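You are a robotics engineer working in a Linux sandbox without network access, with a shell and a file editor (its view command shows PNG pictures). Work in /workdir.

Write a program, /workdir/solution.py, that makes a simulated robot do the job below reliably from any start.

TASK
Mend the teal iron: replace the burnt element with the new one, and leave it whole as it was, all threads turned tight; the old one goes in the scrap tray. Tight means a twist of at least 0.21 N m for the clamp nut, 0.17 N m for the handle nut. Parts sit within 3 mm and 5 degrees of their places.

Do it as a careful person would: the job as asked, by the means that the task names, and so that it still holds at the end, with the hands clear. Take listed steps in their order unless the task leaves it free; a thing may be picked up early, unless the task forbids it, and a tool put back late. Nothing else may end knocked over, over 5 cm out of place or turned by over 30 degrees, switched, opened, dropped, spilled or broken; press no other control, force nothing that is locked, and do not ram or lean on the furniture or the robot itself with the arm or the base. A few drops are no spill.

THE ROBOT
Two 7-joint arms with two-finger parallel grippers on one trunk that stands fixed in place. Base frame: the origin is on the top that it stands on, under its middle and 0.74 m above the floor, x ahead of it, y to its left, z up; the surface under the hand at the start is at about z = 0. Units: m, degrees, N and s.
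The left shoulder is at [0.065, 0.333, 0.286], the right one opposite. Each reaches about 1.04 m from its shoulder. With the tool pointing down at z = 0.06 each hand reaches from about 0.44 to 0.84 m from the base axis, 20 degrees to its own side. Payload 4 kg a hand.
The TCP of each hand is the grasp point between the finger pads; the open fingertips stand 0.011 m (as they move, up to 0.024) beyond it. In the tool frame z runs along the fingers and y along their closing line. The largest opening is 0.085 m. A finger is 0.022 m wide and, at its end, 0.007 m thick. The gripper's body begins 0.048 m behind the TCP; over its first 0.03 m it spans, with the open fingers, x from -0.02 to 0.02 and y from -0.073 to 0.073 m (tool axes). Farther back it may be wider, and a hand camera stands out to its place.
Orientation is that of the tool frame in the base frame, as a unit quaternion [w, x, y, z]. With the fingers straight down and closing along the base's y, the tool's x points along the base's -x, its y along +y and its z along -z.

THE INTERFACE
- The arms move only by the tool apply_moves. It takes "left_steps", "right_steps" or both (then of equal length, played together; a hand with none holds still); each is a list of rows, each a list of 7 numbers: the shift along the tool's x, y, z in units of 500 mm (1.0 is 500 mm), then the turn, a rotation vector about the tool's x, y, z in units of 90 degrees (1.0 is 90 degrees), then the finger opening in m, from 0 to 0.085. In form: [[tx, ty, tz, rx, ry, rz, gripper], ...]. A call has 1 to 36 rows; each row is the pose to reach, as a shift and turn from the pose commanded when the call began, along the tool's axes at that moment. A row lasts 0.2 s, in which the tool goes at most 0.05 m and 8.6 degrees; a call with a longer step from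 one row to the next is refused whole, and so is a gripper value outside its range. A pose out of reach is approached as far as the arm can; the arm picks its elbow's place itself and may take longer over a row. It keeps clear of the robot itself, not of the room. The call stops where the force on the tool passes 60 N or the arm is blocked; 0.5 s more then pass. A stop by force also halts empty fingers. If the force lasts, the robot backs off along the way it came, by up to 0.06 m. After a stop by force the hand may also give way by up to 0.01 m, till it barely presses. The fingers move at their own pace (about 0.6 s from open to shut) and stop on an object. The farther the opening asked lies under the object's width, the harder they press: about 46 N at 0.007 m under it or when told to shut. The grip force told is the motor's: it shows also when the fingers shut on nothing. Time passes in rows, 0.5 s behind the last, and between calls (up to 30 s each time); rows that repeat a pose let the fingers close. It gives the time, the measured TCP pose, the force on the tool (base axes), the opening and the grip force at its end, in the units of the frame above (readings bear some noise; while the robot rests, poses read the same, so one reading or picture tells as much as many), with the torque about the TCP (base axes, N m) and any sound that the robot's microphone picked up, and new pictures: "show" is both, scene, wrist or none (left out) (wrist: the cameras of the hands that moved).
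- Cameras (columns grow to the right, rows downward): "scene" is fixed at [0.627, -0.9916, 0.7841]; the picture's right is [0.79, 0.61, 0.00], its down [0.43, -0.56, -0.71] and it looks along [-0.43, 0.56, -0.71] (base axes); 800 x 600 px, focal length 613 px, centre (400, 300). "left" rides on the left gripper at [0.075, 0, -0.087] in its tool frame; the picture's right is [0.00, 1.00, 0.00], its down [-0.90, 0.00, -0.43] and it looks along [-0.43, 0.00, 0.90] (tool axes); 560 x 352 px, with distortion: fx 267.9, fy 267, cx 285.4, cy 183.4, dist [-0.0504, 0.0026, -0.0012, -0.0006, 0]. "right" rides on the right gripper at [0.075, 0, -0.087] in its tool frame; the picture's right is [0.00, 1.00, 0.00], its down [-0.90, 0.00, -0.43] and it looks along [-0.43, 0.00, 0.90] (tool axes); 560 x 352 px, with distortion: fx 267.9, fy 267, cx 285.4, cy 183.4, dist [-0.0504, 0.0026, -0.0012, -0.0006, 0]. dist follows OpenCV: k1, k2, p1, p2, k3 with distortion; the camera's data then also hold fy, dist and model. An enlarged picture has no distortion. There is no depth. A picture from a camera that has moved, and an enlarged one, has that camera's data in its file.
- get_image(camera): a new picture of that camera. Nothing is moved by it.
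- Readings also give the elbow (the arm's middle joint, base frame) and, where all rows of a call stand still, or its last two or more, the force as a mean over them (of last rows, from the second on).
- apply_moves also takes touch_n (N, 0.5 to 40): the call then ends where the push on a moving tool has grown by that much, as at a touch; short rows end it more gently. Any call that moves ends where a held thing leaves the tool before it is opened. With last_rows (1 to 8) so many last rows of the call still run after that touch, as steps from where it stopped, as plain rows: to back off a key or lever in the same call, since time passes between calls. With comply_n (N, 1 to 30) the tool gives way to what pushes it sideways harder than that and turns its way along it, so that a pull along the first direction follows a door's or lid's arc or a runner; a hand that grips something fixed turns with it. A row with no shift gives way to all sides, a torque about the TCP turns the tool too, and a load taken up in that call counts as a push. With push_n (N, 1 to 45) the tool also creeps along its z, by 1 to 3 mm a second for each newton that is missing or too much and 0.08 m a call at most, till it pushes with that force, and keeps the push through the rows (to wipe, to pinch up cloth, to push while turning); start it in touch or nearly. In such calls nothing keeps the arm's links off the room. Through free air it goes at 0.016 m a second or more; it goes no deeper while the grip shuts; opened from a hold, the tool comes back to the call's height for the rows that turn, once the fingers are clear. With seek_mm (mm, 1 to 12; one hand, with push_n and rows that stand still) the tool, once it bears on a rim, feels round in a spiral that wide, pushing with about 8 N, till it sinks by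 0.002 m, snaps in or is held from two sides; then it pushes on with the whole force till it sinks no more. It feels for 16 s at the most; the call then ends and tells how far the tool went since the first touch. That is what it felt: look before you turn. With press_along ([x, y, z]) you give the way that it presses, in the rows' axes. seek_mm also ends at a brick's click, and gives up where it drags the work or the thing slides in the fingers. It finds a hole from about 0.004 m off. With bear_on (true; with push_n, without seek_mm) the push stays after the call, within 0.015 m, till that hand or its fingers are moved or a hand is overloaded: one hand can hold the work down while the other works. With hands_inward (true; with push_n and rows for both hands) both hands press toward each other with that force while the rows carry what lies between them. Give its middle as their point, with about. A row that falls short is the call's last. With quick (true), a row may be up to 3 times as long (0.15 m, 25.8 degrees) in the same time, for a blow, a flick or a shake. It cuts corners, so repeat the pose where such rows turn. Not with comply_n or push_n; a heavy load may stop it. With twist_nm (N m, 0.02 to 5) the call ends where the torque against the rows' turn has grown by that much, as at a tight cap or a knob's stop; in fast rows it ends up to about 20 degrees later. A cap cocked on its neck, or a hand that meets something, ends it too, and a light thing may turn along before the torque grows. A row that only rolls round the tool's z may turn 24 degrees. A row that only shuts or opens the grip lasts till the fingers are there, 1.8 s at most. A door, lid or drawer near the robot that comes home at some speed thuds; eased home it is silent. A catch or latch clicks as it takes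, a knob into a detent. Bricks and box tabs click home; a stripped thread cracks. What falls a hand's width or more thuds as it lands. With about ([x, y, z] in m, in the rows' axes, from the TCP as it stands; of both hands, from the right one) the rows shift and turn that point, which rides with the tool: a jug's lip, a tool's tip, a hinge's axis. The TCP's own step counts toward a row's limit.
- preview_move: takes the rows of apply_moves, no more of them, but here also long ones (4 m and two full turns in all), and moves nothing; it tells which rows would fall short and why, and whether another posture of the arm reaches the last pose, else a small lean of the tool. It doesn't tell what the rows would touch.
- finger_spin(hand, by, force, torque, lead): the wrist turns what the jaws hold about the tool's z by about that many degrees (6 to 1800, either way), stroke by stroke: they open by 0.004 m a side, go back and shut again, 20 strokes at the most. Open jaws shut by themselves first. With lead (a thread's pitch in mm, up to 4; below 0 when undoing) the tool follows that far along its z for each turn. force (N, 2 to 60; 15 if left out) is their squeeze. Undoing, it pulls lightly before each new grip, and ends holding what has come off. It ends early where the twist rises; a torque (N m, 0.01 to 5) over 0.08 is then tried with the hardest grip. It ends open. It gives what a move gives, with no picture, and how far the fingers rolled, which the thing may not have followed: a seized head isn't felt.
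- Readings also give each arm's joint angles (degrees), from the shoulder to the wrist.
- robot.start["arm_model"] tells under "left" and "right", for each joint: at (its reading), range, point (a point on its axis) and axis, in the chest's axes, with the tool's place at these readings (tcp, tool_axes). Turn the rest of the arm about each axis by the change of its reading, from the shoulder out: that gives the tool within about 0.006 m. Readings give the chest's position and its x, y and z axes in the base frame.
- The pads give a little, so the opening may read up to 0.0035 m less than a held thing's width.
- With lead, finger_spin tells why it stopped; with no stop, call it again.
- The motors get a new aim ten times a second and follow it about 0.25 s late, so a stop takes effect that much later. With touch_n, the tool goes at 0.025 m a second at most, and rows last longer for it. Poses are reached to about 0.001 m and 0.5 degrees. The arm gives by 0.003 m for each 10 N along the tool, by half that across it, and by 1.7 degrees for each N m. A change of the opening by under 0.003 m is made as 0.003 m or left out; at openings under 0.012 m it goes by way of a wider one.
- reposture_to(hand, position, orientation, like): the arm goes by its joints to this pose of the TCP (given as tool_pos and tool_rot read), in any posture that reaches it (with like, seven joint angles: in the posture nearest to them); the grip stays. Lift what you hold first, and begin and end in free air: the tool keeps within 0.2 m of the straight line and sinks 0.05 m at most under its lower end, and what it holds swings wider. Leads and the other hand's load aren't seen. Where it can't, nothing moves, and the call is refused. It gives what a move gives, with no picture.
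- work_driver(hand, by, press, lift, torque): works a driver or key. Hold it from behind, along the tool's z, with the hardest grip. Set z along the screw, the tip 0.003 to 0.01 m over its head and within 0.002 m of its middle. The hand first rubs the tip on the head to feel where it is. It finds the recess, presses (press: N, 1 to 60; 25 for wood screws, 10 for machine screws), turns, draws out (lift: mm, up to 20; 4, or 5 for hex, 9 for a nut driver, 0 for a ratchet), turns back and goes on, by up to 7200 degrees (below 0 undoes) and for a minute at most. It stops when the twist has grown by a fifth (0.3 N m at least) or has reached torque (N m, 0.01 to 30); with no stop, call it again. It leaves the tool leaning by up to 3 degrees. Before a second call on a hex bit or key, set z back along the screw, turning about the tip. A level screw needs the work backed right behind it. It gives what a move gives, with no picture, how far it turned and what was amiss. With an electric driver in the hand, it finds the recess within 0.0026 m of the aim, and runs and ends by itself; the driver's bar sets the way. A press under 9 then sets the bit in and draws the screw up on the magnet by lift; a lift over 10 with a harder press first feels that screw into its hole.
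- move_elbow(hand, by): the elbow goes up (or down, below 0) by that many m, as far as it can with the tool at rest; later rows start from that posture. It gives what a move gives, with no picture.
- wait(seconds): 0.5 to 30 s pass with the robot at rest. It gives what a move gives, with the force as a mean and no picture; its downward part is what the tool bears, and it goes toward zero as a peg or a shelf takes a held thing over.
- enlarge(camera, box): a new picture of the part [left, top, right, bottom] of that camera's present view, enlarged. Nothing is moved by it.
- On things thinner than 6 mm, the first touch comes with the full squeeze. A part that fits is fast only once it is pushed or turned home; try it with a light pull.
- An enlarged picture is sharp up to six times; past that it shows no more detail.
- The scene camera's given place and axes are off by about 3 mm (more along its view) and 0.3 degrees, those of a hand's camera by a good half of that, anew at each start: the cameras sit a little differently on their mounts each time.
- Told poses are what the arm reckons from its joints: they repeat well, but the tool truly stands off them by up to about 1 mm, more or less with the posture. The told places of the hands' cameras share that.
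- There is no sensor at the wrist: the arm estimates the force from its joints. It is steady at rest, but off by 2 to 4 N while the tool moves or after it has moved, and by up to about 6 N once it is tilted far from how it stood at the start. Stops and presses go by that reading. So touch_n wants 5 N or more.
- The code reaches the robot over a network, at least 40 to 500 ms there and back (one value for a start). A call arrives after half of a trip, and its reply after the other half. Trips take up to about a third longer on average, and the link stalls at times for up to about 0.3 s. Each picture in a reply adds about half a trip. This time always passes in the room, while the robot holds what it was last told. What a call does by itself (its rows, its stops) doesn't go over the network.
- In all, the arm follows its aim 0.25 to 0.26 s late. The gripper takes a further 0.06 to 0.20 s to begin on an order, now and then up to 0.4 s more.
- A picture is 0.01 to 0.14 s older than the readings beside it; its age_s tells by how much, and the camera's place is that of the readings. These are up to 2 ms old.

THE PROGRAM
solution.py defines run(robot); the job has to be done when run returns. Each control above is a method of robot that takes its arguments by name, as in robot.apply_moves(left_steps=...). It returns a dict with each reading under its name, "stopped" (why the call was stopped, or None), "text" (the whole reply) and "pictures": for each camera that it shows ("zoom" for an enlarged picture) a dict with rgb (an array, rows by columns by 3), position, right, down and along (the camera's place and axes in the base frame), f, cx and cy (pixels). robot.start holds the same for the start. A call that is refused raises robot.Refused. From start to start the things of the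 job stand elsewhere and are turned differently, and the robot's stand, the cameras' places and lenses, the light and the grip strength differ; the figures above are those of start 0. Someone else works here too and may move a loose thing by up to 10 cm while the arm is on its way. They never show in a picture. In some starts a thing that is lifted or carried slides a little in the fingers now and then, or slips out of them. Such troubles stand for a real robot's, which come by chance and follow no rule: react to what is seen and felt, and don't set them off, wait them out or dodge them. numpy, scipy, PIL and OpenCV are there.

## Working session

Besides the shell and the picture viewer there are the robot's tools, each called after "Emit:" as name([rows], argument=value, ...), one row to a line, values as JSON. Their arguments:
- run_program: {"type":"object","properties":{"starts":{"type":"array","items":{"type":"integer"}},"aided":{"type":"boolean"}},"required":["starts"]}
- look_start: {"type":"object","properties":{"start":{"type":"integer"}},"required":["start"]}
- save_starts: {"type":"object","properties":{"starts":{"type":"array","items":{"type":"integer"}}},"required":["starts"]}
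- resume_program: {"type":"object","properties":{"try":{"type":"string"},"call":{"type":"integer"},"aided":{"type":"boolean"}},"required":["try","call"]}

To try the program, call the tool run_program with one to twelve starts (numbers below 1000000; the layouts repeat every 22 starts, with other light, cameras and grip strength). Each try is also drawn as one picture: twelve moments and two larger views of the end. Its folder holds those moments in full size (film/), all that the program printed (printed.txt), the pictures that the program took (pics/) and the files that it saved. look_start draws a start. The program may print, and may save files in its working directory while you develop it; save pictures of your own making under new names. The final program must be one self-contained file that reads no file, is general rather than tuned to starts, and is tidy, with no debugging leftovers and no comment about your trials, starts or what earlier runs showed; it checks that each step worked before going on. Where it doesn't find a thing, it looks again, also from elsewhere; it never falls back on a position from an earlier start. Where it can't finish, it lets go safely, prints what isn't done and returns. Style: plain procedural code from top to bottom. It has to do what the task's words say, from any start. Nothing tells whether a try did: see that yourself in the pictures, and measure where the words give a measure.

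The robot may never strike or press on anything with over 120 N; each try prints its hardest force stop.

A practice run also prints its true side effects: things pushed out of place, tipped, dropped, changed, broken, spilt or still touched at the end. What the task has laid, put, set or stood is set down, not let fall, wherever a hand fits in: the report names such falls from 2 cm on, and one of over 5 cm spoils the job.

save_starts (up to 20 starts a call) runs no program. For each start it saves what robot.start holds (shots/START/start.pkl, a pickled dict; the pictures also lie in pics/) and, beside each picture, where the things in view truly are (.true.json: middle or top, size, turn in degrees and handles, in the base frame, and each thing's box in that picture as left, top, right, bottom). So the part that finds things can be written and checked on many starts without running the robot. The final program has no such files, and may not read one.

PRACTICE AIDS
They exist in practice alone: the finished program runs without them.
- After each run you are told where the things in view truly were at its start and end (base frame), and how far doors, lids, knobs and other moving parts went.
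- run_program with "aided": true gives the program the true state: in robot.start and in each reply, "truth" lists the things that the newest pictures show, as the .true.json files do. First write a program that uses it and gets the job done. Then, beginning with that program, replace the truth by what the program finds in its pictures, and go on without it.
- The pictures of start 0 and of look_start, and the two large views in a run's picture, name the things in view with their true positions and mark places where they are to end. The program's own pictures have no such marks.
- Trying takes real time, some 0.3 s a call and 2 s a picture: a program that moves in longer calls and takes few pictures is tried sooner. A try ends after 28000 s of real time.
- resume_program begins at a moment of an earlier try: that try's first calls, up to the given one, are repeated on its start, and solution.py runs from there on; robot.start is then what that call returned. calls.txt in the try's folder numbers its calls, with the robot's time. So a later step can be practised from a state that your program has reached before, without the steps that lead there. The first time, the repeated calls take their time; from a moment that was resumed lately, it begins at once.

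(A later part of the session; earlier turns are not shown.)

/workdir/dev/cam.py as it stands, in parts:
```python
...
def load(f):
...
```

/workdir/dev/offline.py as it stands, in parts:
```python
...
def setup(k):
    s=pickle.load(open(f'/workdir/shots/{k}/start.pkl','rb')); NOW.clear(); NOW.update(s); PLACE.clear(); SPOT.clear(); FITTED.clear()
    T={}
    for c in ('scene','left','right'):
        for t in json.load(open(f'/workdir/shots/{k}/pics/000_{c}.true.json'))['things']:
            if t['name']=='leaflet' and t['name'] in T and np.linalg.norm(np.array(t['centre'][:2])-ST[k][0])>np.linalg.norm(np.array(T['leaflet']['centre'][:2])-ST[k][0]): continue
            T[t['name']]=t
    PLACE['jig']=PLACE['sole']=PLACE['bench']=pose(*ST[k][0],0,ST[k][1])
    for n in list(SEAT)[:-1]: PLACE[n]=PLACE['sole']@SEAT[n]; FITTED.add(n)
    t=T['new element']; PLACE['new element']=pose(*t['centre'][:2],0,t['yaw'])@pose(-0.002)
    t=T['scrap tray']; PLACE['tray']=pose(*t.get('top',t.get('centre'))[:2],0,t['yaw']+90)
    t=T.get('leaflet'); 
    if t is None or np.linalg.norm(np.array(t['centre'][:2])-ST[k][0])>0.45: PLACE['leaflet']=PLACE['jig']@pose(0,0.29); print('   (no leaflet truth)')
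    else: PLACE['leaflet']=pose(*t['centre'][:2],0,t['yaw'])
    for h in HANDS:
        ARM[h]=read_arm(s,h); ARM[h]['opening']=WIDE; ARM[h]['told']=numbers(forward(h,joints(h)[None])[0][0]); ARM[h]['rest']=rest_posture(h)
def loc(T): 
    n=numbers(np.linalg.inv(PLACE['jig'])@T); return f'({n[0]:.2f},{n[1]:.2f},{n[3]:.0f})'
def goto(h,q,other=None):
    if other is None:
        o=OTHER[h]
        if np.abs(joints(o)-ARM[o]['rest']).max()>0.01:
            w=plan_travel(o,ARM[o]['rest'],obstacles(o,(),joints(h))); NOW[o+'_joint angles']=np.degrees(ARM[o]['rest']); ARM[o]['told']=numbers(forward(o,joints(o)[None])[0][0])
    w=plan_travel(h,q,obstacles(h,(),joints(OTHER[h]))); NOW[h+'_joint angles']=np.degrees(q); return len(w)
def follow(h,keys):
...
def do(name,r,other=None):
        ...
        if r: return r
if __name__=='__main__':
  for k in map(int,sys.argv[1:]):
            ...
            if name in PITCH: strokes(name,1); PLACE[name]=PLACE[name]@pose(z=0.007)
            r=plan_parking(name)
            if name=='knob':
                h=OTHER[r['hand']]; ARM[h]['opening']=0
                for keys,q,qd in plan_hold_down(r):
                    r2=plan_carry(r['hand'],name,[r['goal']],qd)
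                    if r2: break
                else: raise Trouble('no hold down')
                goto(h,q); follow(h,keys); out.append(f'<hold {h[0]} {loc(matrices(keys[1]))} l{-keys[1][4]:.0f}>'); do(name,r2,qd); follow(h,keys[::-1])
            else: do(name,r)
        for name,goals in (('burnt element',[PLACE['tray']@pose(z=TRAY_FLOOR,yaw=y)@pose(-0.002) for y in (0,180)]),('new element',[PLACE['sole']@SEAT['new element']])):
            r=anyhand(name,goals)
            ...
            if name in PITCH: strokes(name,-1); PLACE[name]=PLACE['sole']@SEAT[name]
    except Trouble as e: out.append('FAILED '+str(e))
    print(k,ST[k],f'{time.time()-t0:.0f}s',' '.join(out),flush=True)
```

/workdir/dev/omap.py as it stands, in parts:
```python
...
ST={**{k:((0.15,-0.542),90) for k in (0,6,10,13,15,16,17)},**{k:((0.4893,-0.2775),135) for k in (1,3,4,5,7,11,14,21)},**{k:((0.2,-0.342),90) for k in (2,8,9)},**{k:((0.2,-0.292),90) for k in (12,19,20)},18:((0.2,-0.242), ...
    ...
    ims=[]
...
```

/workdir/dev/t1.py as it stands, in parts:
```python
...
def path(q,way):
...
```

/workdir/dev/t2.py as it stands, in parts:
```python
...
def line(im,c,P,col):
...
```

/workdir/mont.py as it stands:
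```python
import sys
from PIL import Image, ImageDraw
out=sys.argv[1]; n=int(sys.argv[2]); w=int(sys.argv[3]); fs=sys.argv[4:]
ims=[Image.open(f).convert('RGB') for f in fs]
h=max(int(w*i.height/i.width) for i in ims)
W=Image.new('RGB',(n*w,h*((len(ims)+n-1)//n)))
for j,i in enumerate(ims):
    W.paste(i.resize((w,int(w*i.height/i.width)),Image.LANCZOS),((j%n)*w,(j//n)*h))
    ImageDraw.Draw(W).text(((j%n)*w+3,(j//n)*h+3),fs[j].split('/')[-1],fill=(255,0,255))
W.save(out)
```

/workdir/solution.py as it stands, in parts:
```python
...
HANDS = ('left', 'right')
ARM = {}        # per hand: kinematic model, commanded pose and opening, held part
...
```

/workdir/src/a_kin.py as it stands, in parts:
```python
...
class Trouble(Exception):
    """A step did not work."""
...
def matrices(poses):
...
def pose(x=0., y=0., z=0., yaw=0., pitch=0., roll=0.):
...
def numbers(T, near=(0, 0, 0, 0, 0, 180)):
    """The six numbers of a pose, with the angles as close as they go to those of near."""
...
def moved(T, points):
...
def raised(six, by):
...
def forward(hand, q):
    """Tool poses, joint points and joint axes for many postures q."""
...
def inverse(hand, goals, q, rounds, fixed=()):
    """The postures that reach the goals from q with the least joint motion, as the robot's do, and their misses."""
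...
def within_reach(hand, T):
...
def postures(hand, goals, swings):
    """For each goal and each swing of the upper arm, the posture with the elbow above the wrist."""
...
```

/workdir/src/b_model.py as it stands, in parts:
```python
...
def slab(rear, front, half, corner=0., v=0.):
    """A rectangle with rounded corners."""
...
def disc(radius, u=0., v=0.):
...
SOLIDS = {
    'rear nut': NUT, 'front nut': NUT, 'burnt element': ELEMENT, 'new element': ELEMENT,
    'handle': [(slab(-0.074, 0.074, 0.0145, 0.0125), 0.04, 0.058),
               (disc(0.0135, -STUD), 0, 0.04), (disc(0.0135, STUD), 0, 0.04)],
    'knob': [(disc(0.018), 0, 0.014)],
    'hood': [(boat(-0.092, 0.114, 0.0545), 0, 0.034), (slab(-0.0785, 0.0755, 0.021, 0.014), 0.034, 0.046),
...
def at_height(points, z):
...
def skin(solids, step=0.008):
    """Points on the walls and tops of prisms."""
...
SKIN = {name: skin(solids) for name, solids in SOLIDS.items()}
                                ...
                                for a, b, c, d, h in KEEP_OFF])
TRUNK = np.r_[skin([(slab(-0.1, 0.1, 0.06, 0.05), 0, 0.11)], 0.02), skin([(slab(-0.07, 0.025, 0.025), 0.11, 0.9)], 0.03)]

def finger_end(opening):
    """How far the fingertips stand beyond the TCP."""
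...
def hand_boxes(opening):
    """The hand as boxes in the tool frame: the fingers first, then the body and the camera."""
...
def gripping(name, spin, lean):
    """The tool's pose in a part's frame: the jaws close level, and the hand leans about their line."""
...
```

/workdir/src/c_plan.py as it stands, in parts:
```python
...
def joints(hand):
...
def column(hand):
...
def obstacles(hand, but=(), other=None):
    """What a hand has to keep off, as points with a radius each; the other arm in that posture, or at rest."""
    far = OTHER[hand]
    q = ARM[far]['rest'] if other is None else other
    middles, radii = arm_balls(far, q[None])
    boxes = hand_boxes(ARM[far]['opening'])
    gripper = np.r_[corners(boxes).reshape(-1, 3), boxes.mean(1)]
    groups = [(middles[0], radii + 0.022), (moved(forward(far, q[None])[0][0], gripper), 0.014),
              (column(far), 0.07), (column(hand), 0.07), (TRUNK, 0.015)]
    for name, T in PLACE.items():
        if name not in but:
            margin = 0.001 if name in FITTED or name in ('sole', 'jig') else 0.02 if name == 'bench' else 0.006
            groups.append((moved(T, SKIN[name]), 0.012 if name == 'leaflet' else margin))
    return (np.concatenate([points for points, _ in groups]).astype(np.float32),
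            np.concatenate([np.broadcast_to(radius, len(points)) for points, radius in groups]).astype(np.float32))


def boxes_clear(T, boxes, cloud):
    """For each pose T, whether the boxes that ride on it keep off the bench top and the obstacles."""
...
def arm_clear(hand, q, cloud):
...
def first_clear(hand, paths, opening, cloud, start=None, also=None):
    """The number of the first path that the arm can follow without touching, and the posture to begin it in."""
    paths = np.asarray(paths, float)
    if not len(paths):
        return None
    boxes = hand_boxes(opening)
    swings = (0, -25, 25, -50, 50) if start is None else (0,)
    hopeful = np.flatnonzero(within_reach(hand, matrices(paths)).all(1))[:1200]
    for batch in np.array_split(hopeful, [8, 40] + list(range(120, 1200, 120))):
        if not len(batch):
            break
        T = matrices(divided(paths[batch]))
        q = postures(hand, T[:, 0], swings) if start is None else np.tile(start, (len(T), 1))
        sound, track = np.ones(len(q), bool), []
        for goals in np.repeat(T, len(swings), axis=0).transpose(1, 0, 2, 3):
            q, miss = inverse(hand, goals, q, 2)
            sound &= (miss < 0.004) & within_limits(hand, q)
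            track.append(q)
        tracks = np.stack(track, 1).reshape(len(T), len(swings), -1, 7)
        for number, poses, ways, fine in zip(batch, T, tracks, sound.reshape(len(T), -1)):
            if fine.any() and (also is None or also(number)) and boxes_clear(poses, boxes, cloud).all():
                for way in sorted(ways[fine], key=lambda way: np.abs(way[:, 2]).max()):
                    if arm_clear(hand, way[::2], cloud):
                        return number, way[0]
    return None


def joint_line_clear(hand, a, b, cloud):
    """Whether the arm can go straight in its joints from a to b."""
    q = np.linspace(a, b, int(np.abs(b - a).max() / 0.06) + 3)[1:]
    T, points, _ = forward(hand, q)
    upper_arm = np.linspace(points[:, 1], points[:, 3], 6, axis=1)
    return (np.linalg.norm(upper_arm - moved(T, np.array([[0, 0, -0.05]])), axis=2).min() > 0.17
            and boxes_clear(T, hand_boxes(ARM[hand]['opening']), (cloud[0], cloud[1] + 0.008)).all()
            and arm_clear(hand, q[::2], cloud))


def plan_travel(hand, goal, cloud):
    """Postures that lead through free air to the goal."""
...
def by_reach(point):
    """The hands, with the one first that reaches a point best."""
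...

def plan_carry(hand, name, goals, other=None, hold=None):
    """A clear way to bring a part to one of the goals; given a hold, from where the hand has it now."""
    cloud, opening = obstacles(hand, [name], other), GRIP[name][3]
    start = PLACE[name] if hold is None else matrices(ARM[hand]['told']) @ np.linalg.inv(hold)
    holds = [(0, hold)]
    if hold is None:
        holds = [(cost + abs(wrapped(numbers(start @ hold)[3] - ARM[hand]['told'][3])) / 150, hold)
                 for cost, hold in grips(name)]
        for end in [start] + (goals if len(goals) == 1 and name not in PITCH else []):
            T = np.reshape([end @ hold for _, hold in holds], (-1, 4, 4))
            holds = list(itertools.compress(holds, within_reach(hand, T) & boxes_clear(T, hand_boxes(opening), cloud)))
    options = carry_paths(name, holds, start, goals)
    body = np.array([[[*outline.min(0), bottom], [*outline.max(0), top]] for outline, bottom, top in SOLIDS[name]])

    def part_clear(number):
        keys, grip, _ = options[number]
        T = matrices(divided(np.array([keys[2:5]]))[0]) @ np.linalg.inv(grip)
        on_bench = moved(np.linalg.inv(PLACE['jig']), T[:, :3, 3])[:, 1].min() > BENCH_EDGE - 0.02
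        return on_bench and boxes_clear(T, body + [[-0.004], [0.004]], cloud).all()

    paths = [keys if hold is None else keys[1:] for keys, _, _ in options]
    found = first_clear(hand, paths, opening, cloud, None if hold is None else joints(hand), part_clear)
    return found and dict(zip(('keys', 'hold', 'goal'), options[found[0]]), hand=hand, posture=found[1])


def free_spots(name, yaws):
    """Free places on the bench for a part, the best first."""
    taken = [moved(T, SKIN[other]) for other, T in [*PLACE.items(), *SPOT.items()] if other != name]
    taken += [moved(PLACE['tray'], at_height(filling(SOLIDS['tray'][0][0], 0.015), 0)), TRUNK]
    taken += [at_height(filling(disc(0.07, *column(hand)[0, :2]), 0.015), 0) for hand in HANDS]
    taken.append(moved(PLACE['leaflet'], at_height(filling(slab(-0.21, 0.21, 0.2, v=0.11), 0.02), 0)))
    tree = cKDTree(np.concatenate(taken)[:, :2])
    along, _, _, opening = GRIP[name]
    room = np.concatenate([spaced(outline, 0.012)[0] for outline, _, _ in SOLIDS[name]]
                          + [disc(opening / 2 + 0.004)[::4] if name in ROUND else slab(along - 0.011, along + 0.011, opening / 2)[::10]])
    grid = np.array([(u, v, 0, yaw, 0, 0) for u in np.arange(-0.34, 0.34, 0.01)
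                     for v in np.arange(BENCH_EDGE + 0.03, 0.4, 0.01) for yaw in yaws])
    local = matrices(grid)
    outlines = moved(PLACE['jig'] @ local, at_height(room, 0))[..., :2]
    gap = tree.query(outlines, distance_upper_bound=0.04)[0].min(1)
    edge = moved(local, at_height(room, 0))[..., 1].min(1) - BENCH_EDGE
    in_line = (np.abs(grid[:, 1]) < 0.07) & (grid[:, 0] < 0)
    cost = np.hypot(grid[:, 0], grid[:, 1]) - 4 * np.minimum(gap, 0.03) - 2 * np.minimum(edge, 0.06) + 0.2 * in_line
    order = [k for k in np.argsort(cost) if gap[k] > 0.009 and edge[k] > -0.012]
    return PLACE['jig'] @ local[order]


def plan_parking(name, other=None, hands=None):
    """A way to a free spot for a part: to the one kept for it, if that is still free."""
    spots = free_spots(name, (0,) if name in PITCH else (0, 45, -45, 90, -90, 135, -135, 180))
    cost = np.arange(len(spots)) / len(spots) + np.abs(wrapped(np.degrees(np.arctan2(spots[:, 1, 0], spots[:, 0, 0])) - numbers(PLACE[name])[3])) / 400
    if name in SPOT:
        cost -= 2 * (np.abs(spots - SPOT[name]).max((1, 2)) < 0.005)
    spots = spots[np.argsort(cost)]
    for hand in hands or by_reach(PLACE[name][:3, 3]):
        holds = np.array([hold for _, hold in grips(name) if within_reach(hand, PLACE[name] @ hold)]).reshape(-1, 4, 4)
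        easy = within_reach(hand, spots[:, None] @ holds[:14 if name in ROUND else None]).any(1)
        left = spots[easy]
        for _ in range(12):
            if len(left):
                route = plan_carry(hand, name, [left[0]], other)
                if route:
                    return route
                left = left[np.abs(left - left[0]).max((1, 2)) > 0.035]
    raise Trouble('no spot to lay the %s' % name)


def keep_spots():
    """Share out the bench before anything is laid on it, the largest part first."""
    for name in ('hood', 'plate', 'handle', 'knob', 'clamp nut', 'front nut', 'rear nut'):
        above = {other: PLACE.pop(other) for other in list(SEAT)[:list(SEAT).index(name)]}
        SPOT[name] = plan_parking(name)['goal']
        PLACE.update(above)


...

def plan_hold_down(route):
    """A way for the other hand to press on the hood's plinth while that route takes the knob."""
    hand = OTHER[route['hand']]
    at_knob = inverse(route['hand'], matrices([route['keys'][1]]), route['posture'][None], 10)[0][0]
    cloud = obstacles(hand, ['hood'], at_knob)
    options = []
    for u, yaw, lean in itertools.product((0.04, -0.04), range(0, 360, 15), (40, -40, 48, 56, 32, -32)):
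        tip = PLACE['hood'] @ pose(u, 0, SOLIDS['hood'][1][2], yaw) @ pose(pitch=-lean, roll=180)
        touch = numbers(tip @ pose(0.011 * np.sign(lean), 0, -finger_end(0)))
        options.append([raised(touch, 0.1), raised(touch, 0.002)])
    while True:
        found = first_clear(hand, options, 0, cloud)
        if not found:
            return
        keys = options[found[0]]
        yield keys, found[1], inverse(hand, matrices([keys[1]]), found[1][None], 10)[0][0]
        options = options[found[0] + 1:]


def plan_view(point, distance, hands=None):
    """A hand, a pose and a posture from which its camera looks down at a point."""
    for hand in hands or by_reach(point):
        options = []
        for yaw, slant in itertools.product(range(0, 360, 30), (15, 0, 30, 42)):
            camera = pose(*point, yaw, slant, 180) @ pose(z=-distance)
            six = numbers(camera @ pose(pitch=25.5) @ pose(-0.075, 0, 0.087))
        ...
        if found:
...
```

```bash
cd /workdir; python3 - <<'E'
import re
s=open('src/c_plan.py').read()
a=s.index('def plan_hold_down'); b=s.index('def plan_view')
s=s[:a]+'''def plan_knob():
    """A way for one hand to press on the hood's plinth, and one for the other to take the knob meanwhile."""
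    for hand in by_reach(PLACE['knob'][:3, 3]):
        helper = OTHER[hand]
        points, radii = obstacles(helper, ['hood'])
        above = moved(PLACE['knob'], at_height(np.zeros((12, 2)), np.linspace(0.15, 0.4, 12)))
        cloud = np.r_[points, above].astype(np.float32), np.r_[radii, [0.075] * 12]
        options = []
        for lean, u, yaw in itertools.product((-40, 48, 56, 40, -32, 32), (0.04, -0.04), range(0, 360, 15)):
            tip = PLACE['hood'] @ pose(u, 0, SOLIDS['hood'][1][2], yaw, -lean, 180)
            touch = numbers(tip @ pose(0.011 * np.sign(lean), 0, -finger_end(0)))
            options.append([raised(touch, 0.09), raised(touch, 0.002)])
        for _ in range(10):
            found = first_clear(helper, options, 0, cloud)
            if not found:
                break
            keys, options = options[found[0]], options[found[0] + 1:]
            pressing = inverse(helper, matrices([keys[1]]), found[1][None], 10)[0][0]
            if plan_carry(hand, 'knob', [SPOT['knob']], (pressing, 0)):
                return helper, keys, found[1]
    raise Trouble('no way to hold the hood down')


'''+s[b:]
s=s.replace('''    q = ARM[far]['rest'] if other is None else other
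''','''    q, opening = other or (ARM[far]['rest'], WIDE)
''').replace("boxes = hand_boxes(ARM[far]['opening'])","boxes = hand_boxes(opening)").replace("the other arm in that posture, or at rest.","other: the other arm's posture and opening.")
s=s.replace("gap[k] > 0.009 and edge[k] > -0.012","gap[k] > 0.009 and edge[k] > -0.022")
s=s.replace("[0], 0.014),","[0], 0.01),").replace("gripper), 0.014)","gripper), 0.01)")
open('src/c_plan.py','w').write(s)
s=open('dev/offline.py').read()
s=s.replace("obstacles(o,(),joints(h))","obstacles(o,(),(joints(h),ARM[h]['opening']))").replace("obstacles(h,(),joints(OTHER[h]))","obstacles(h,(),(joints(OTHER[h]),ARM[OTHER[h]]['opening']))")
a=s.index("            r=plan_parking(name)"); b=s.index("        for name,goals in")
s=s[:a]+'''            if name=='knob':
                h,keys,q=plan_knob(); ARM[h]['opening']=0
                goto(h,q); follow(h,keys); out.append(f'<hold {h[0]} {loc(matrices(keys[1]))} l{-keys[1][4]:.0f}>'); o=(joints(h),0); do(name,plan_parking(name,o,[OTHER[h]]),o); follow(h,keys[::-1])
            else: do(name,plan_parking(name))
        draw(k)
'''+s[b:]
s=s.replace("if __name__","""def draw(k):
    im=np.full((380,560,3),255,np.uint8); J=np.linalg.inv(PLACE['jig'])
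    def dots(P,c):
        for u,v,z in moved(J,P):
            if z<0.3: cv2.circle(im,(int(280+u*620),int(250-v*620)),1,c,-1)
    for n,T in PLACE.items(): dots(moved(T,SKIN[n]),(0,0,0) if n in('bench','leaflet') else (0,0,255) if n=='tray' else (0,160,0) if 'element' in n else (150,150,150))
    for n,T in SPOT.items(): dots(moved(T,SKIN[n]),(255,0,0))
    dots(TRUNK,(200,0,200))
    for h in HANDS: dots(at_height(disc(0.046,*column(h)[0,:2]),0),(200,0,200))
    cv2.line(im,(0,int(250+0.18*620)),(560,int(250+0.18*620)),(0,0,0)); cv2.putText(im,str(k),(10,30),0,1,(0,0,255),2); cv2.imwrite(f'/tmp/plan{k:02d}.png',im)
if __name__""").replace("except Trouble as e: out","except Trouble as e: draw(k); out")
open('dev/offline.py','w').write(s)
E
(timeout 550 python3 dev/offline.py 4 0 6 > /tmp/o1 2>&1 &  timeout 550 python3 dev/offline.py 2 18 12 > /tmp/o2 2>&1; wait); cat /tmp/o1 /tmp/o2; python3 mont.py pics/m.png 3 560 /tmp/plan*.png
```

```text
4 ((0.4893, -0.2775), 135) 24s spots 7s [rear  r l-0 s240] rear nu:r l-0 t0 z0.15(-0.16,-0.09,0) [front r l-0 s240] front n:r** l-0 t0 z0.15(0.17,-0.10,0) handle:r l-0 t0 z0.15(0.00,-0.13,0) FAILED no way to hold the hood down
0 ((0.15, -0.542), 90) 20s spots 10s [rear  r l-0 s240] rear nu:r l-24 t-45 z0.15(0.17,-0.02,-45) [front r** l-0 s240] front n:r l6 t0 z0.15(0.11,-0.12,0) handle:r l-0 t0 z0.15(-0.19,0.14,0) FAILED no way to hold the hood down
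   (no leaflet truth)
6 ((0.15, -0.542), 90) 14s spots 6s [rear  r l-0 s240] rear nu:r l6 t0 z0.15(0.12,-0.12,0) [front r l-0 s240] front n:r l-24 t0 z0.15(0.11,0.15,0) handle:r** l-5 t0 z0.15(0.00,0.14,0) FAILED no way to hold the hood down
   (no leaflet truth)
2 ((0.2, -0.342), 90) 2s FAILED no spot to lay the hood
   (no leaflet truth)
18 ((0.2, -0.242), 90) 37s spots 29s FAILED no free way for the left arm
   (no leaflet truth)
12 ((0.2, -0.292), 90) 4s FAILED no spot to lay the plate
```

View /workdir/pics/m.png

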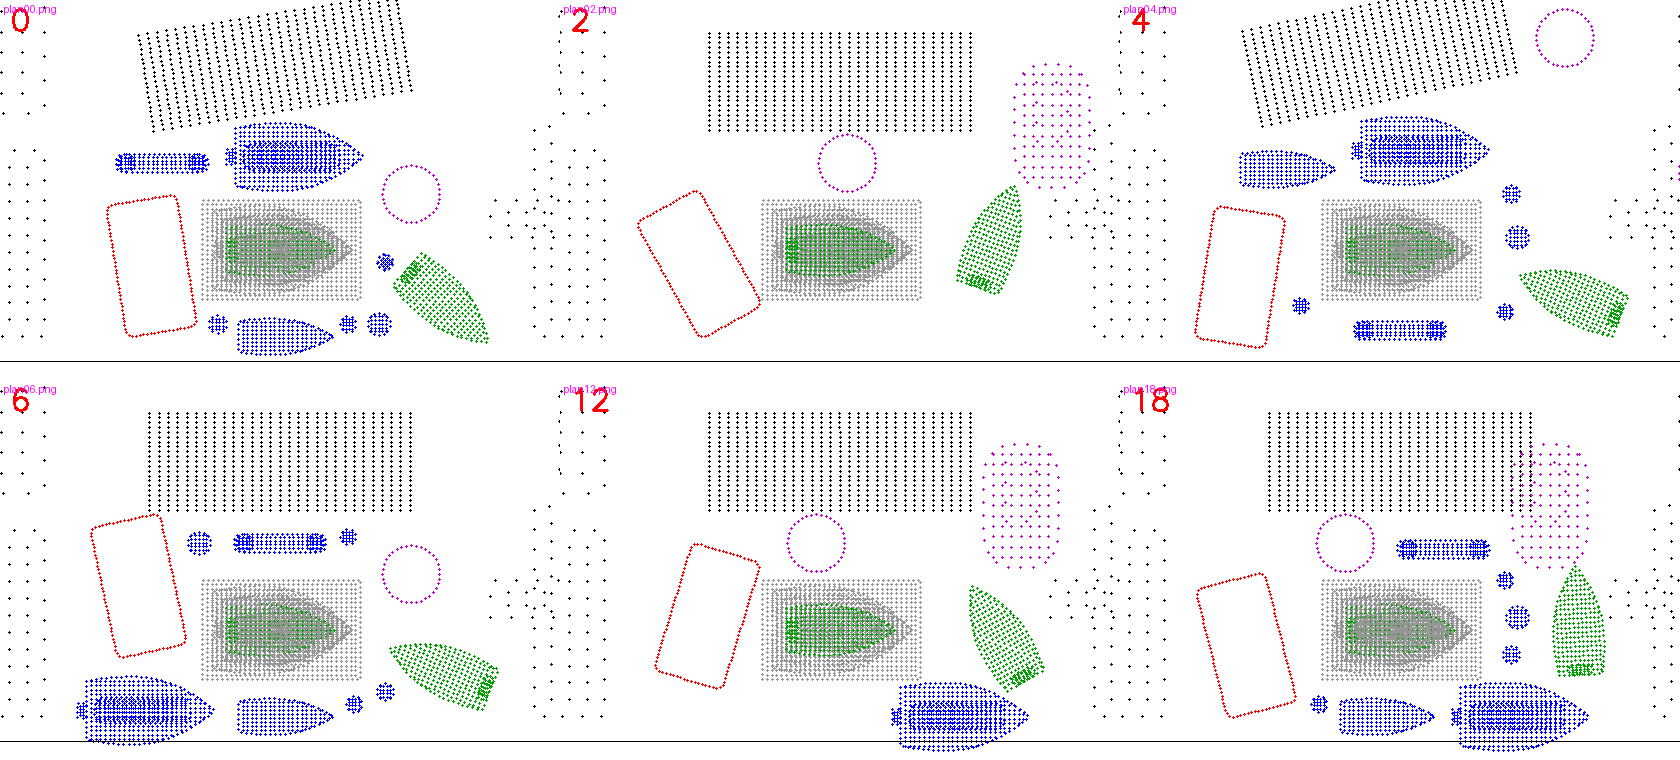

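```bash
cd /workdir; python3 - <<'E'
s=open('src/b_model.py').read()
s=s.replace("TRUNK = np.r_[skin([(slab(-0.1, 0.1, 0.06, 0.05), 0, 0.11)], 0.02), skin([(slab(-0.07, 0.025, 0.025), 0.11, 0.9)], 0.03)]",
"TRUNK = skin([(disc(0.052), 0, 0.06), (slab(-0.1, 0.095, 0.03), 0.06, 0.11), (slab(-0.07, 0.025, 0.02), 0.11, 0.9)], 0.02)")
open('src/b_model.py','w').write(s)
s=open('src/c_plan.py').read()
s=s.replace("(column(far), 0.07), (column(hand), 0.07)","(column(far), 0.064), (column(hand), 0.064)").replace("disc(0.07, *column","disc(0.056, *column")
open('src/c_plan.py','w').write(s)
E
cat > /tmp/d.py <<'E'
import sys; sys.argv=['x']; exec(open('/workdir/dev/offline.py').read().replace("__name__=='__main__'","0"))
def who(T,boxes,hand,but,other=None):
    res=[]
    full=dict(PLACE)
    base=obstacles(hand,list(full),other)
    if not boxes_clear(T,boxes,base).all(): res.append('robot/table')
    for n in full:
        if n in but: continue
        P=moved(full[n],SKIN[n]).astype(np.float32); m=0.001 if n in FITTED or n in('sole','jig') else 0.02 if n=='bench' else 0.008
        if not boxes_clear(T,boxes,(P,np.full(len(P),m,np.float32))).all(): res.append(n)
    return res
setup(4)
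for n in ('rear nut','front nut','handle'): PLACE.pop(n)
for lean in (-40,48):
  for yaw in range(0,360,30):
    tip = PLACE['hood'] @ pose(0.04, 0, SOLIDS['hood'][1][2], yaw, -lean, 180)
    touch = numbers(tip @ pose(0.011 * np.sign(lean), 0, -finger_end(0)))
    T=matrices([raised(touch,0.002),raised(touch,0.09)])
    print(lean,yaw,within_reach('left',T),who(T[:1],hand_boxes(0),'left',['hood']),who(T[1:],hand_boxes(0),'left',['hood']),first_clear('left',[[raised(touch,0.09),raised(touch,0.002)]],0,obstacles('left',['hood'])) is not None)
setup(18)
for h in HANDS:
    c=obstacles(h,(),(joints(OTHER[h]),WIDE)); print(h,np.degrees(ARM[h]['rest']),boxes_clear(forward(h,joints(h)[None])[0],hand_boxes(WIDE),c),arm_clear(h,joints(h)[None],c),boxes_clear(forward(h,ARM[h]['rest'][None])[0],hand_boxes(WIDE),c),arm_clear(h,ARM[h]['rest'][None],c))
E
python3 /tmp/d.py; python3 - <<'E'
import json,sys
sys.path.insert(0,'/workdir/dev')
from omap import ST
import numpy as np
for k in range(22):
    o=[]
    for c in ('scene','left','right'):
        for t in json.load(open(f'/workdir/shots/{k}/pics/000_{c}.true.json'))['things']:
            if t['name']=='leaflet':
                a=np.radians(ST[k][1]);d=np.array(t['centre'][:2])-ST[k][0]; o.append((round(d@[np.cos(a),np.sin(a)],2),round(d@[-np.sin(a),np.cos(a)],2),t['yaw']-ST[k][1]))
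    print(k,set((float(a),float(b),float(c)) for a,b,c in o),end='; ')
E
```

```text
-40 0 [ True  True] ['sole'] [] False
-40 30 [ True  True] ['sole'] [] False
-40 60 [ True  True] ['sole'] [] False
-40 90 [False False] ['sole'] [] False
-40 120 [False False] [] [] False
-40 150 [False False] ['sole'] [] False
-40 180 [False False] ['sole'] [] False
-40 210 [False False] ['sole'] [] False
-40 240 [False False] [] [] False
-40 270 [ True  True] ['sole'] [] False
-40 300 [ True  True] ['sole'] [] False
-40 330 [ True  True] ['sole'] [] False
48 0 [False False] ['sole'] [] False
48 30 [False False] ['sole'] [] False
48 60 [False False] [] [] False
48 90 [ True  True] ['sole'] [] False
48 120 [ True  True] ['sole'] [] False
48 150 [ True  True] ['sole'] [] False
48 180 [ True  True] ['sole'] [] False
48 210 [ True  True] ['sole'] [] False
48 240 [ True  True] ['sole'] [] False
48 270 [False False] ['sole'] [] False
48 300 [False False] [] [] False
48 330 [False False] ['sole'] [] False
   (no leaflet truth)
left [-40.   0.   0.  85.   0.  95.   0.] [ True] True [ True] True
right [-80.   0.   0.  85.   0.  95.   0.] [ True] True [ True] True
0 {(-0.01, 0.32, 9.0)}; 1 {(-0.09, 0.3, -14.0)}; 2 set(); 3 {(-0.1, 0.25, 9.0)}; 4 {(-0.04, 0.34, 12.0)}; 5 {(-0.08, 0.27, -2.0)}; 6 set(); 7 {(-0.03, 0.3, 11.0)}; 8 set(); 9 set(); 10 {(0.12, 0.32, -12.0)}; 11 {(-0.09, 0.3, 4.0)}; 12 set(); 13 {(0.03, 0.31, 9.0)}; 14 {(-0.11, 0.3, 11.0)}; 15 {(-0.0, 0.33, 10.0)}; 16 {(0.12, 0.34, 7.0)}; 17 set(); 18 set(); 19 set(); 20 set(); 21 {(-0.03, 0.29, 0.0)}; 
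```

```bash
cd /workdir; python3 - <<'E'
s=open('src/c_plan.py').read()
a=s.index("        options = []\n        for lean, u, yaw in"); b=s.index("    raise Trouble('no way to hold")
s=s[:a]+'''        for across, opening in ((0, 0.024), (0.01, 0), (-0.01, 0)):
            options = []
            for lean, u, yaw in itertools.product((-40, 48, 56, 40, -32, 32), (0.038, -0.038), range(0, 360, 10)):
                if opening == 0 or abs(np.sin(np.radians(yaw))) < 0.2:
                    tip = PLACE['hood'] @ pose(u, across, SOLIDS['hood'][1][2], yaw, -lean, 180)
                    touch = numbers(tip @ pose(0.011 * np.sign(lean), 0, -finger_end(opening)))
                    options.append([raised(touch, 0.09), raised(touch, 0.002)])
            for _ in range(4):
                found = first_clear(helper, options, opening, cloud)
                if not found:
                    break
                keys, options = options[found[0]], options[found[0] + 1:]
                pressing = inverse(helper, matrices([keys[1]]), found[1][None], 10)[0][0]
                if plan_carry(hand, 'knob', [SPOT['knob']], (pressing, opening)):
                    return helper, keys, opening, found[1]
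'''+s[b:]
s=s.replace("boxes_clear(T, hand_boxes(ARM[hand]['opening']), (cloud[0], cloud[1] + 0.008)).all()","boxes_clear(pose(z=-0.008) @ T, hand_boxes(ARM[hand]['opening']), cloud).all()")
open('src/c_plan.py','w').write(s)
s=open('dev/offline.py').read()
s=s.replace("h,keys,q=plan_knob(); ARM[h]['opening']=0","h,keys,op,q=plan_knob(); ARM[h]['opening']=op").replace("o=(joints(h),0)","o=(joints(h),op)").replace("PLACE['jig']@pose(0,0.29); print('   (no leaflet truth)')","PLACE['jig']@pose(-0.03,0.33)")
open('dev/offline.py','w').write(s)
E
(timeout 550 python3 dev/offline.py 4 0 6 > /tmp/o1 2>&1 &  timeout 550 python3 dev/offline.py 2 18 12 > /tmp/o2 2>&1; wait); cat /tmp/o1 /tmp/o2
```

```text
4 ((0.4893, -0.2775), 135) 26s spots 9s [rear  r l-0 s240] rear nu:r l-0 t0 z0.15(-0.16,-0.09,0) [front r l-0 s240] front n:r** l-0 t0 z0.15(0.17,-0.10,0) handle:r l-0 t0 z0.15(0.00,-0.13,0) FAILED no way to hold the hood down
0 ((0.15, -0.542), 90) 20s spots 10s [rear  r l-0 s240] rear nu:r l24 t45 z0.15(0.17,-0.02,45) [front r** l-0 s240] front n:r l6 t0 z0.15(0.11,-0.12,0) handle:r l-0 t0 z0.15(-0.19,0.14,0) FAILED no way to hold the hood down
6 ((0.15, -0.542), 90) 20s spots 8s [rear  r l-0 s240] rear nu:r l6 t0 z0.15(0.12,-0.12,0) [front r l-0 s240] front n:r l-0 t-0 z0.15(-0.11,-0.12,0) handle:r l-0 t0 z0.15(-0.23,-0.10,0) FAILED no way to hold the hood down
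2 ((0.2, -0.342), 90) 59s spots 49s FAILED no free way for the right arm
18 ((0.2, -0.242), 90) 47s spots 29s [rear  l l-0 s180] rear nu:l** l-14 t0 z0.15b(0.00,0.19,0) [front l l-0 s240] front n:l l-24 t0 z0.15(-0.01,0.12,0) handle:l l-0 t0 z0.15(-0.02,-0.13,0) FAILED no way to hold the hood down
12 ((0.2, -0.292), 90) 37s spots 29s FAILED no free way for the right arm
```

```bash
cd /workdir; cat > /tmp/h.py <<'E'
import sys; sys.argv=['x']; exec(open('/workdir/dev/offline.py').read().replace("__name__=='__main__'","0"))
def who(T,boxes,hand,but,other=None):
    res=[]
    full=dict(PLACE)
    base=obstacles(hand,list(full),other)
    for i,b in enumerate(boxes):
        if not boxes_clear(T,b[None],base).all(): res.append(f'robot/table{i}')
        for n in full:
            if n in but: continue
            P=moved(full[n],SKIN[n]).astype(np.float32); m=0.001 if n in FITTED or n in('sole','jig') else 0.02 if n=='bench' else 0.008
            if not boxes_clear(T,b[None],(P,np.full(len(P),m,np.float32))).all(): res.append(f'{n}{i}')
    return res
E
cat /tmp/h.py - > /tmp/d.py <<'E'
setup(4)
for n in ('rear nut','front nut','handle'): PLACE.pop(n)
for lean,yaw,v,op in ((-40,0,0,0.024),(48,180,0,0.024),(-40,320,-0.01,0),(48,140,-0.01,0)):
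    tip = PLACE['hood'] @ pose(0.038, v, SOLIDS['hood'][1][2], yaw, -lean, 180)
    touch = numbers(tip @ pose(0.011 * np.sign(lean), 0, -finger_end(op)))
    T=matrices(np.linspace(raised(touch,0.002),raised(touch,0.09),6))
    print(lean,yaw,within_reach('left',T),who(T[:1],hand_boxes(op),'left',['hood']),who(T[1:],hand_boxes(op),'left',['hood']),first_clear('left',[[raised(touch,0.09),raised(touch,0.002)]],op,obstacles('left',['hood'])))
    print(np.degrees(postures('left',T[-1:],(0,-25,25))))
setup(2)
for h in HANDS:
    c=obstacles(h,(),(joints(OTHER[h]),WIDE)); print(h,np.degrees(ARM[h]['rest']),boxes_clear(forward(h,joints(h)[None])[0],hand_boxes(WIDE),c),arm_clear(h,joints(h)[None],c),boxes_clear(forward(h,ARM[h]['rest'][None])[0],hand_boxes(WIDE),c),arm_clear(h,ARM[h]['rest'][None],c))
E
python3 /tmp/d.py
```

```text
-40 0 [ True  True  True  True  True  True] [] [] (np.int64(0), array([1.034, 0.673, 0.   , 1.588, 0.683, 0.254, 2.283]))
[[  59.218   38.56     0.      90.959   39.105   14.529  130.789]
 [  44.116   41.476  -25.      90.263   70.577   25.722  108.083]
 [  74.608   39.979   25.      91.727  -26.896   12.884 -171.379]]
48 180 [ True  True  True  True  True  True] [] [] (np.int64(0), array([ 0.773,  0.72 , -0.436,  1.726,  1.869,  0.449, -1.897]))
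[[  60.308   38.208    0.      99.561  112.33    12.277 -123.205]
 [  44.282   41.235  -25.      98.889  107.06    25.7   -108.71 ]
 [  76.49    39.73    25.     100.283   26.489   -4.437  -45.85 ]]
-40 320 [ True  True  True  True  True  True] ['sole4', 'sole5'] ['sole4', 'sole5'] None
[[  43.015   42.056    0.      83.71   -51.467   33.327  -99.077]
 [  28.923   44.97   -25.      83.006  -20.128   25.313 -121.361]
 [  57.404   43.484   25.      84.407  -70.688   44.984  -88.983]]
48 140 [ True  True  True  True  True  True] ['sole1'] ['sole1', 'sole2'] None
[[ 40.446  42.097   0.     90.999 -76.338  32.432 107.276]
 [ 25.527  45.144 -25.     90.315 -53.287  19.451  93.541]
 [ 55.625  43.652  25.     91.684 -88.675  46.349 110.084]]
left [-20.   0.   0.  85.   0.  95.   0.] [ True] True [ True] True
right [-80.   0.   0.  85.   0.  95.   0.] [ True] True [ True] True
```

```bash
cd /workdir; python3 - <<'E'
s=open('src/c_plan.py').read()
a=s.index("def plan_knob"); b=s.index("def plan_view")
s=s[:a]+'''def plan_knob():
    """A way for one hand to press on the hood's plinth, and a route for the other to take the knob meanwhile."""
    for hand in by_reach(PLACE['knob'][:3, 3]):
        helper = OTHER[hand]
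        points, radii = obstacles(helper, ['hood'])
        above = moved(PLACE['knob'], at_height(np.zeros((12, 2)), np.linspace(0.15, 0.4, 12)))
        cloud = np.r_[points, above].astype(np.float32), np.r_[radii, [0.075] * 12]
        for across, opening in ((0, 0.024), (0.01, 0), (-0.01, 0)):
            options = []
            for lean, u, yaw in itertools.product((-40, 48, 56, 40, -32, 32), (0.038, -0.038), range(0, 360, 10)):
                if opening == 0 or abs(np.sin(np.radians(yaw))) < 0.2:
                    tip = PLACE['hood'] @ pose(u, across, SOLIDS['hood'][1][2] + 0.002, yaw, -lean, 180)
                    touch = tip @ pose(0.011 * np.sign(lean), 0, -finger_end(opening))
                    options.append([numbers(touch @ pose(z=-0.09)), numbers(touch)])
            for _ in range(3):
                found = first_clear(helper, options, opening, cloud)
                if not found:
                    break
                keys, options = options[found[0]], options[found[0] + 1:]
                pressing = inverse(helper, matrices([keys[1]]), found[1][None], 10)[0][0]
                route = plan_parking('knob', [hand], (pressing, opening))
                if route:
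                    return dict(hand=helper, keys=keys, opening=opening, posture=found[1]), route
    raise Trouble('no way to hold the hood down')


'''+s[b:]
s=s.replace('''def plan_carry(hand, name, goals, other=None, hold=None):''','''def plan_carry(hand, name, goals, helper=None, hold=None):''').replace("cloud, opening = obstacles(hand, [name], other), GRIP[name][3]","cloud, opening = obstacles(hand, [name]), GRIP[name][3]")
s=s.replace('''        for end in [start] + (goals if len(goals) == 1 and name not in PITCH else []):
''','''        ends = [(start, obstacles(hand, [name], helper))]
        if helper:
            ends.append((pose(z=0.04) @ start, ends[0][1]))
        if len(goals) == 1 and name not in PITCH:
            ends.append((goals[0], cloud))
        for end, around in ends:
''').replace("boxes_clear(T, hand_boxes(opening), cloud)))\n    options","boxes_clear(T, hand_boxes(opening), around)))\n    options")
s=s.replace("def plan_parking(name, other=None, hands=None)","def plan_parking(name, hands=None, helper=None)").replace("[left[0]], other)","[left[0]], helper)").replace("    raise Trouble('no spot to lay the %s' % name)\n","    return None\n")
s=s.replace("        SPOT[name] = plan_parking(name)['goal']\n        PLACE.update(above)\n","        route = plan_parking(name)\n        PLACE.update(above)\n        if not route:\n            raise Trouble('no spot to lay the %s' % name)\n        SPOT[name] = route['goal']\n")
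open('src/c_plan.py','w').write(s)
s=open('dev/offline.py').read()
a=s.index("                h,keys,op,q=plan_knob()"); b=s.index("            else: do(name,plan_parking")
s=s[:a]+'''                p,r=plan_knob(); h=p['hand']; keys=p['keys']; ARM[h]['opening']=p['opening']
                goto(h,p['posture']); follow(h,keys); out.append(f'<hold {h[0]} {loc(matrices(keys[1]))} l{-keys[1][4]:.0f} o{p["opening"]}>')
                goto(r['hand'],r['posture'],1); follow(r['hand'],r['keys'][:3]); follow(h,keys[::-1]); goto(h,ARM[h]['rest'],1); NOW[r['hand']+'_joint angles']=np.degrees(r['posture']); do(name,r)
'''+s[b:]
s=s.replace("    w=plan_travel(h,q,","    DBG.update(h=h,q=q); w=plan_travel(h,q,").replace("def loc(T)","DBG={}\ndef loc(T)").replace("out.append('FAILED '+str(e))","out.append('FAILED '+str(e)+(f\" {np.degrees(joints(DBG['h'])).round()} {np.degrees(DBG['q']).round()}\" if 'free way' in str(e) else ''))")
open('dev/offline.py','w').write(s)
E
(timeout 550 python3 dev/offline.py 4 0 6 > /tmp/o1 2>&1 &  timeout 550 python3 dev/offline.py 2 18 > /tmp/o2 2>&1; wait); cat /tmp/o1 /tmp/o2
```

```text
4 ((0.4893, -0.2775), 135) 26s spots 9s [rear  r l-0 s240] rear nu:r l-0 t0 z0.15(-0.16,-0.09,0) [front r l-0 s240] front n:r** l-0 t0 z0.15(0.17,-0.10,0) handle:r l-0 t0 z0.15(0.00,-0.13,0) FAILED no way to hold the hood down
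0 ((0.15, -0.542), 90) 24s spots 10s [rear  r l-0 s240] rear nu:r l24 t45 z0.15(0.17,-0.02,45) [front r** l-0 s240] front n:r l6 t0 z0.15(0.11,-0.12,0) handle:r l-0 t0 z0.15(-0.19,0.14,0) FAILED no way to hold the hood down
6 ((0.15, -0.542), 90) 21s spots 9s [rear  r l-0 s240] rear nu:r l6 t0 z0.15(0.12,-0.12,0) [front r l-0 s240] front n:r l-0 t-0 z0.15(-0.11,-0.12,0) handle:r l-0 t0 z0.15(-0.23,-0.10,0) FAILED no way to hold the hood down
2 ((0.2, -0.342), 90) 60s spots 50s FAILED no free way for the right arm [ -13.   18.   28.   81.   -8.   83. -139.] [-74. -11. -25. 136. -13.  60. -43.]
18 ((0.2, -0.242), 90) 46s spots 29s [rear  l l-0 s180] rear nu:l** l-14 t0 z0.15b(0.00,0.19,0) [front l l-0 s240] front n:l l-24 t0 z0.15(-0.01,0.12,0) handle:l l-0 t0 z0.15(-0.02,-0.13,0) FAILED no way to hold the hood down
```

```bash
cd /workdir; cat /tmp/h.py - > /tmp/d.py <<'E'
setup(4)
for n in ('rear nut','front nut','handle'): PLACE.pop(n)
helper='left'
points, radii = obstacles(helper, ['hood'])
above = moved(PLACE['knob'], at_height(np.zeros((12, 2)), np.linspace(0.15, 0.4, 12)))
cloud = np.r_[points, above].astype(np.float32), np.r_[radii, [0.075] * 12]
for lean,yaw in((-40,0),(48,180)):
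    op=0.024
    tip = PLACE['hood'] @ pose(0.038, 0, SOLIDS['hood'][1][2] + 0.002, yaw, -lean, 180)
    touch = tip @ pose(0.011 * np.sign(lean), 0, -finger_end(op))
    keys=[numbers(touch @ pose(z=-0.09)), numbers(touch)]
    T=matrices(np.linspace(*keys,6))
    f=first_clear(helper,[keys],op,cloud)
    print(lean,who(T,hand_boxes(op),'left',['hood']),boxes_clear(T,hand_boxes(op),cloud),f)
    pressing = inverse(helper, matrices([keys[1]]), f[1][None], 10)[0][0]
    for spin in (0,30,180):
        T=np.array([pose(z=z)@PLACE['knob']@gripping('knob',spin,0) for z in (0,0.04)])
        print(spin,who(T[:1],hand_boxes(0.05),'right',['knob'],(pressing,op)),who(T[1:],hand_boxes(0.05),'right',['knob'],(pressing,op)))
setup(2)
q=np.radians([[-74,-11,-25,136,-13,60,-43.]]); T,P,_=forward('right',q); print(T[0,:3,3],P[0,[1,3,5]]); c=obstacles('right')
print(who(T,hand_boxes(WIDE),'right',[]),arm_clear('right',q,c),np.linalg.norm(np.linspace(P[:, 1], P[:, 3], 6, axis=1) - moved(T, np.array([[0, 0, -0.05]])), axis=2))
E
python3 /tmp/d.py
```

```text
-40 [] [ True  True  True  True False False] NoneTraceback (most recent call last):
  File "/tmp/d.py", line 27, in <module>
    pressing = inverse(helper, matrices([keys[1]]), f[1][None], 10)[0][0]
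                                                    ~^^^
TypeError: 'NoneType' object is not subscriptable
```

```bash
cd /workdir; sed -i 's/\[0.075\] \* 12/[0.05] * 12/' src/c_plan.py /tmp/d.py; python3 /tmp/d.py
```

```text
-40 [] [ True  True  True  True  True  True] (np.int64(0), array([ 1.066,  0.609, -0.   ,  1.808,  1.317,  0.185,  1.611]))
0 ['robot/table9', 'robot/table10', 'robot/table11'] ['robot/table9']
30 ['robot/table0', 'robot/table1', 'robot/table2', 'robot/table9', 'robot/table10', 'robot/table11'] ['robot/table9']
180 ['robot/table8'] []
48 [] [ True  True  True  True  True False] NoneTraceback (most recent call last):
  File "/tmp/d.py", line 27, in <module>
    pressing = inverse(helper, matrices([keys[1]]), f[1][None], 10)[0][0]
                                                    ~^^^
TypeError: 'NoneType' object is not subscriptable
```

```bash
cd /workdir; python3 - <<'E'
s=open('src/c_plan.py').read()
s=s.replace("(middles[0], radii + 0.022)","(middles[0], radii + np.r_[[0.022] * 15, 0.015, 0.008, 0.002])").replace("(-40, 48, 56, 40, -32, 32)","(-45, 55, -38, 46, -30, 36)")
open('src/c_plan.py','w').write(s)
E
sed -i 's/((-40,0),(48,180))/((-45,0),)/' /tmp/d.py; python3 /tmp/d.py
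```

```text
-45 [] [ True  True  True  True  True  True] (np.int64(0), array([1.085, 0.615, 0.   , 1.918, 2.194, 0.26 , 0.716]))
0 ['robot/table9', 'robot/table10'] ['robot/table9']
30 ['robot/table0', 'robot/table1', 'robot/table2', 'robot/table9', 'robot/table10'] []
180 [] []
[ 0.199 -0.406  0.208] [[ 0.055 -0.332  0.286]
 [ 0.031 -0.252  0.698]
 [ 0.19  -0.45   0.514]]
[] True [[0.167 0.209 0.271 0.343 0.419 0.498]]
```

```bash
cd /workdir; sed -i 's/axis=2).min() > 0.17/axis=2).min() > 0.13/' src/c_plan.py; export OMP_NUM_THREADS=1 OPENBLAS_NUM_THREADS=1; (timeout 570 python3 dev/offline.py 4 0 6 10 1 > /tmp/o1 2>&1 &  timeout 570 python3 dev/offline.py 2 18 12 > /tmp/o2 2>&1; wait); cat /tmp/o1 /tmp/o2
```

```text
4 ((0.4893, -0.2775), 135) 34s spots 7s [rear  r l-0 s240] rear nu:r l-0 t0 z0.15(-0.16,-0.09,0) [front r l-0 s240] front n:r** l-0 t0 z0.15(0.17,-0.10,0) handle:r l-0 t0 z0.15(0.00,-0.13,0) <hold l (0.05,0.00,0) l-45 o0.024> knob:r l-0 t0 z0.15(0.19,0.02,0) hood:r l-0 t0 z0.15(0.03,0.16,0) [clamp r l-0 s120] clamp n:r l-0 t0 z0.09b(0.18,0.09,0) plate:r l-0 t0 z0.15(-0.19,0.13,0) burnt e:r l-18 t-99 z0.15(-0.26,-0.04,-99) NO DIRECT new element (0.28,-0.08,158) plate:r l-0 t0 z0.15 clamp n:l l-14 t0 z0.09b [clamp r l-0 s120] hood:r l-0 t0 z0.15 knob:l l14 t0 z0.15 handle:r l-0 t0 z0.15 front n:r l-0 t0 z0.15 [front r l-0 s240] rear nu:r l-0 t0 z0.15 [rear  r l-0 s240]
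0 ((0.15, -0.542), 90) 20s spots 8s [rear  r l-0 s240] rear nu:r l24 t45 z0.15(0.17,-0.02,45) [front r l-0 s240] front n:r l6 t0 z0.15(0.11,-0.12,0) handle:r l-0 t0 z0.15(-0.19,0.14,0) FAILED no way to hold the hood down
6 ((0.15, -0.542), 90) 18s spots 6s [rear  r l-0 s240] rear nu:r l6 t0 z0.15(0.12,-0.12,0) [front r l-0 s240] front n:r l-0 t-0 z0.15(-0.11,-0.12,0) handle:r l-0 t0 z0.15(-0.23,-0.10,0) FAILED no way to hold the hood down
10 ((0.15, -0.542), 90) 15s spots 5s [rear  r l-0 s240] rear nu:r l-0 t0 z0.15(-0.10,-0.12,0) [front r l-0 s240] front n:r l-0 t-0 z0.15(-0.15,-0.12,0) handle:r l-0 t0 z0.15(-0.21,0.17,0) FAILED no way to hold the hood down
1 ((0.4893, -0.2775), 135) 34s spots 6s [rear  r l-0 s240] rear nu:r** l-0 t0 z0.15(-0.19,0.15,0) [front r l-0 s240] front n:r l-0 t0 z0.15(-0.17,0.08,0) handle:r l-0 t0 z0.15(0.00,-0.13,0) <hold l (0.05,0.00,0) l-45 o0.024> knob:r l-0 t0 z0.09(0.05,0.12,0) hood:r l-0 t-45 z0.15(0.22,0.11,-45) [clamp r l-0 s120] clamp n:r l-0 t0 z0.09b(0.18,0.01,0) plate:r l-0 t0 z0.15(-0.07,0.14,0) burnt e:r l-18 t-66 z0.15(-0.25,0.02,-66) new ele:r l12 t-27 z0.15 plate:r l-0 t0 z0.15 clamp n:l l-14 t0 z0.09b [clamp r l-0 s120] hood:l l12 t45 z0.15 knob:r l-0 t0 z0.09 handle:r l-0 t0 z0.15 front n:r l-0 t0 z0.15 [front r l-0 s240] rear nu:r l-0 t0 z0.15 [rear  r l-0 s240]
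2 ((0.2, -0.342), 90) 44s spots 35s [rear  r l-9 s120] rear nu:l l-24 t0 z0.15b(0.09,0.12,0) [front l** l-0 s180] front n:l** l24 t0 z0.15(-0.11,-0.12,0) handle:l l12 t0 z0.15(0.00,-0.13,0) <hold r (0.05,0.00,0) l-45 o0.024> FAILED no free way for the left arm [-20.   0.   0.  85.   0.  95.   0.] [78. 62.  0. 28.  0. 89. 12.]
18 ((0.2, -0.242), 90) 59s spots 25s [rear  l l-0 s180] rear nu:l** l-14 t0 z0.15b(0.00,0.19,0) [front l l-0 s240] front n:l l-24 t0 z0.15(-0.01,0.12,0) handle:l l-0 t0 z0.15(-0.02,-0.13,0) <hold r (-0.05,0.00,0) l55 o0.024> knob:l l-6 t0 z0.15(0.19,0.02,0) hood:l l-0 t0 z0.15(0.19,-0.14,0) [clamp l l-0 s120] clamp n:l l-0 t0 z0.09b(0.18,-0.04,0) plate:l l5 t0 z0.15(0.10,0.14,0) burnt e:r l44 t104 z0.15b(-0.25,-0.03,104) NO DIRECT new element (0.29,0.01,93) plate:l l5 t0 z0.15 clamp n:l l-0 t0 z0.09b [clamp l l-0 s120] hood:l l-0 t0 z0.15 knob:l l-0 t0 z0.15 handle:l l-0 t0 z0.15 front n:l** l-24 t0 z0.15 [front l l-0 s240] rear nu:l** l-14 t0 z0.15b [rear  l l-0 s180]
12 ((0.2, -0.292), 90) 52s spots 27s [rear  r l-9 s100] rear nu:l l-6 t0 z0.15(0.17,0.07,0) [front l l-0 s240] front n:l l-24 t0 z0.15(0.04,0.12,0) handle:l** l-5 t0 z0.15(-0.02,-0.13,0) <hold r (0.05,0.00,0) l-45 o0.024> FAILED no free way for the left arm [-20.   0.   0.  85.   0.  95.   0.] [77. 52. -0. 51.  0. 78. 13.]
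```

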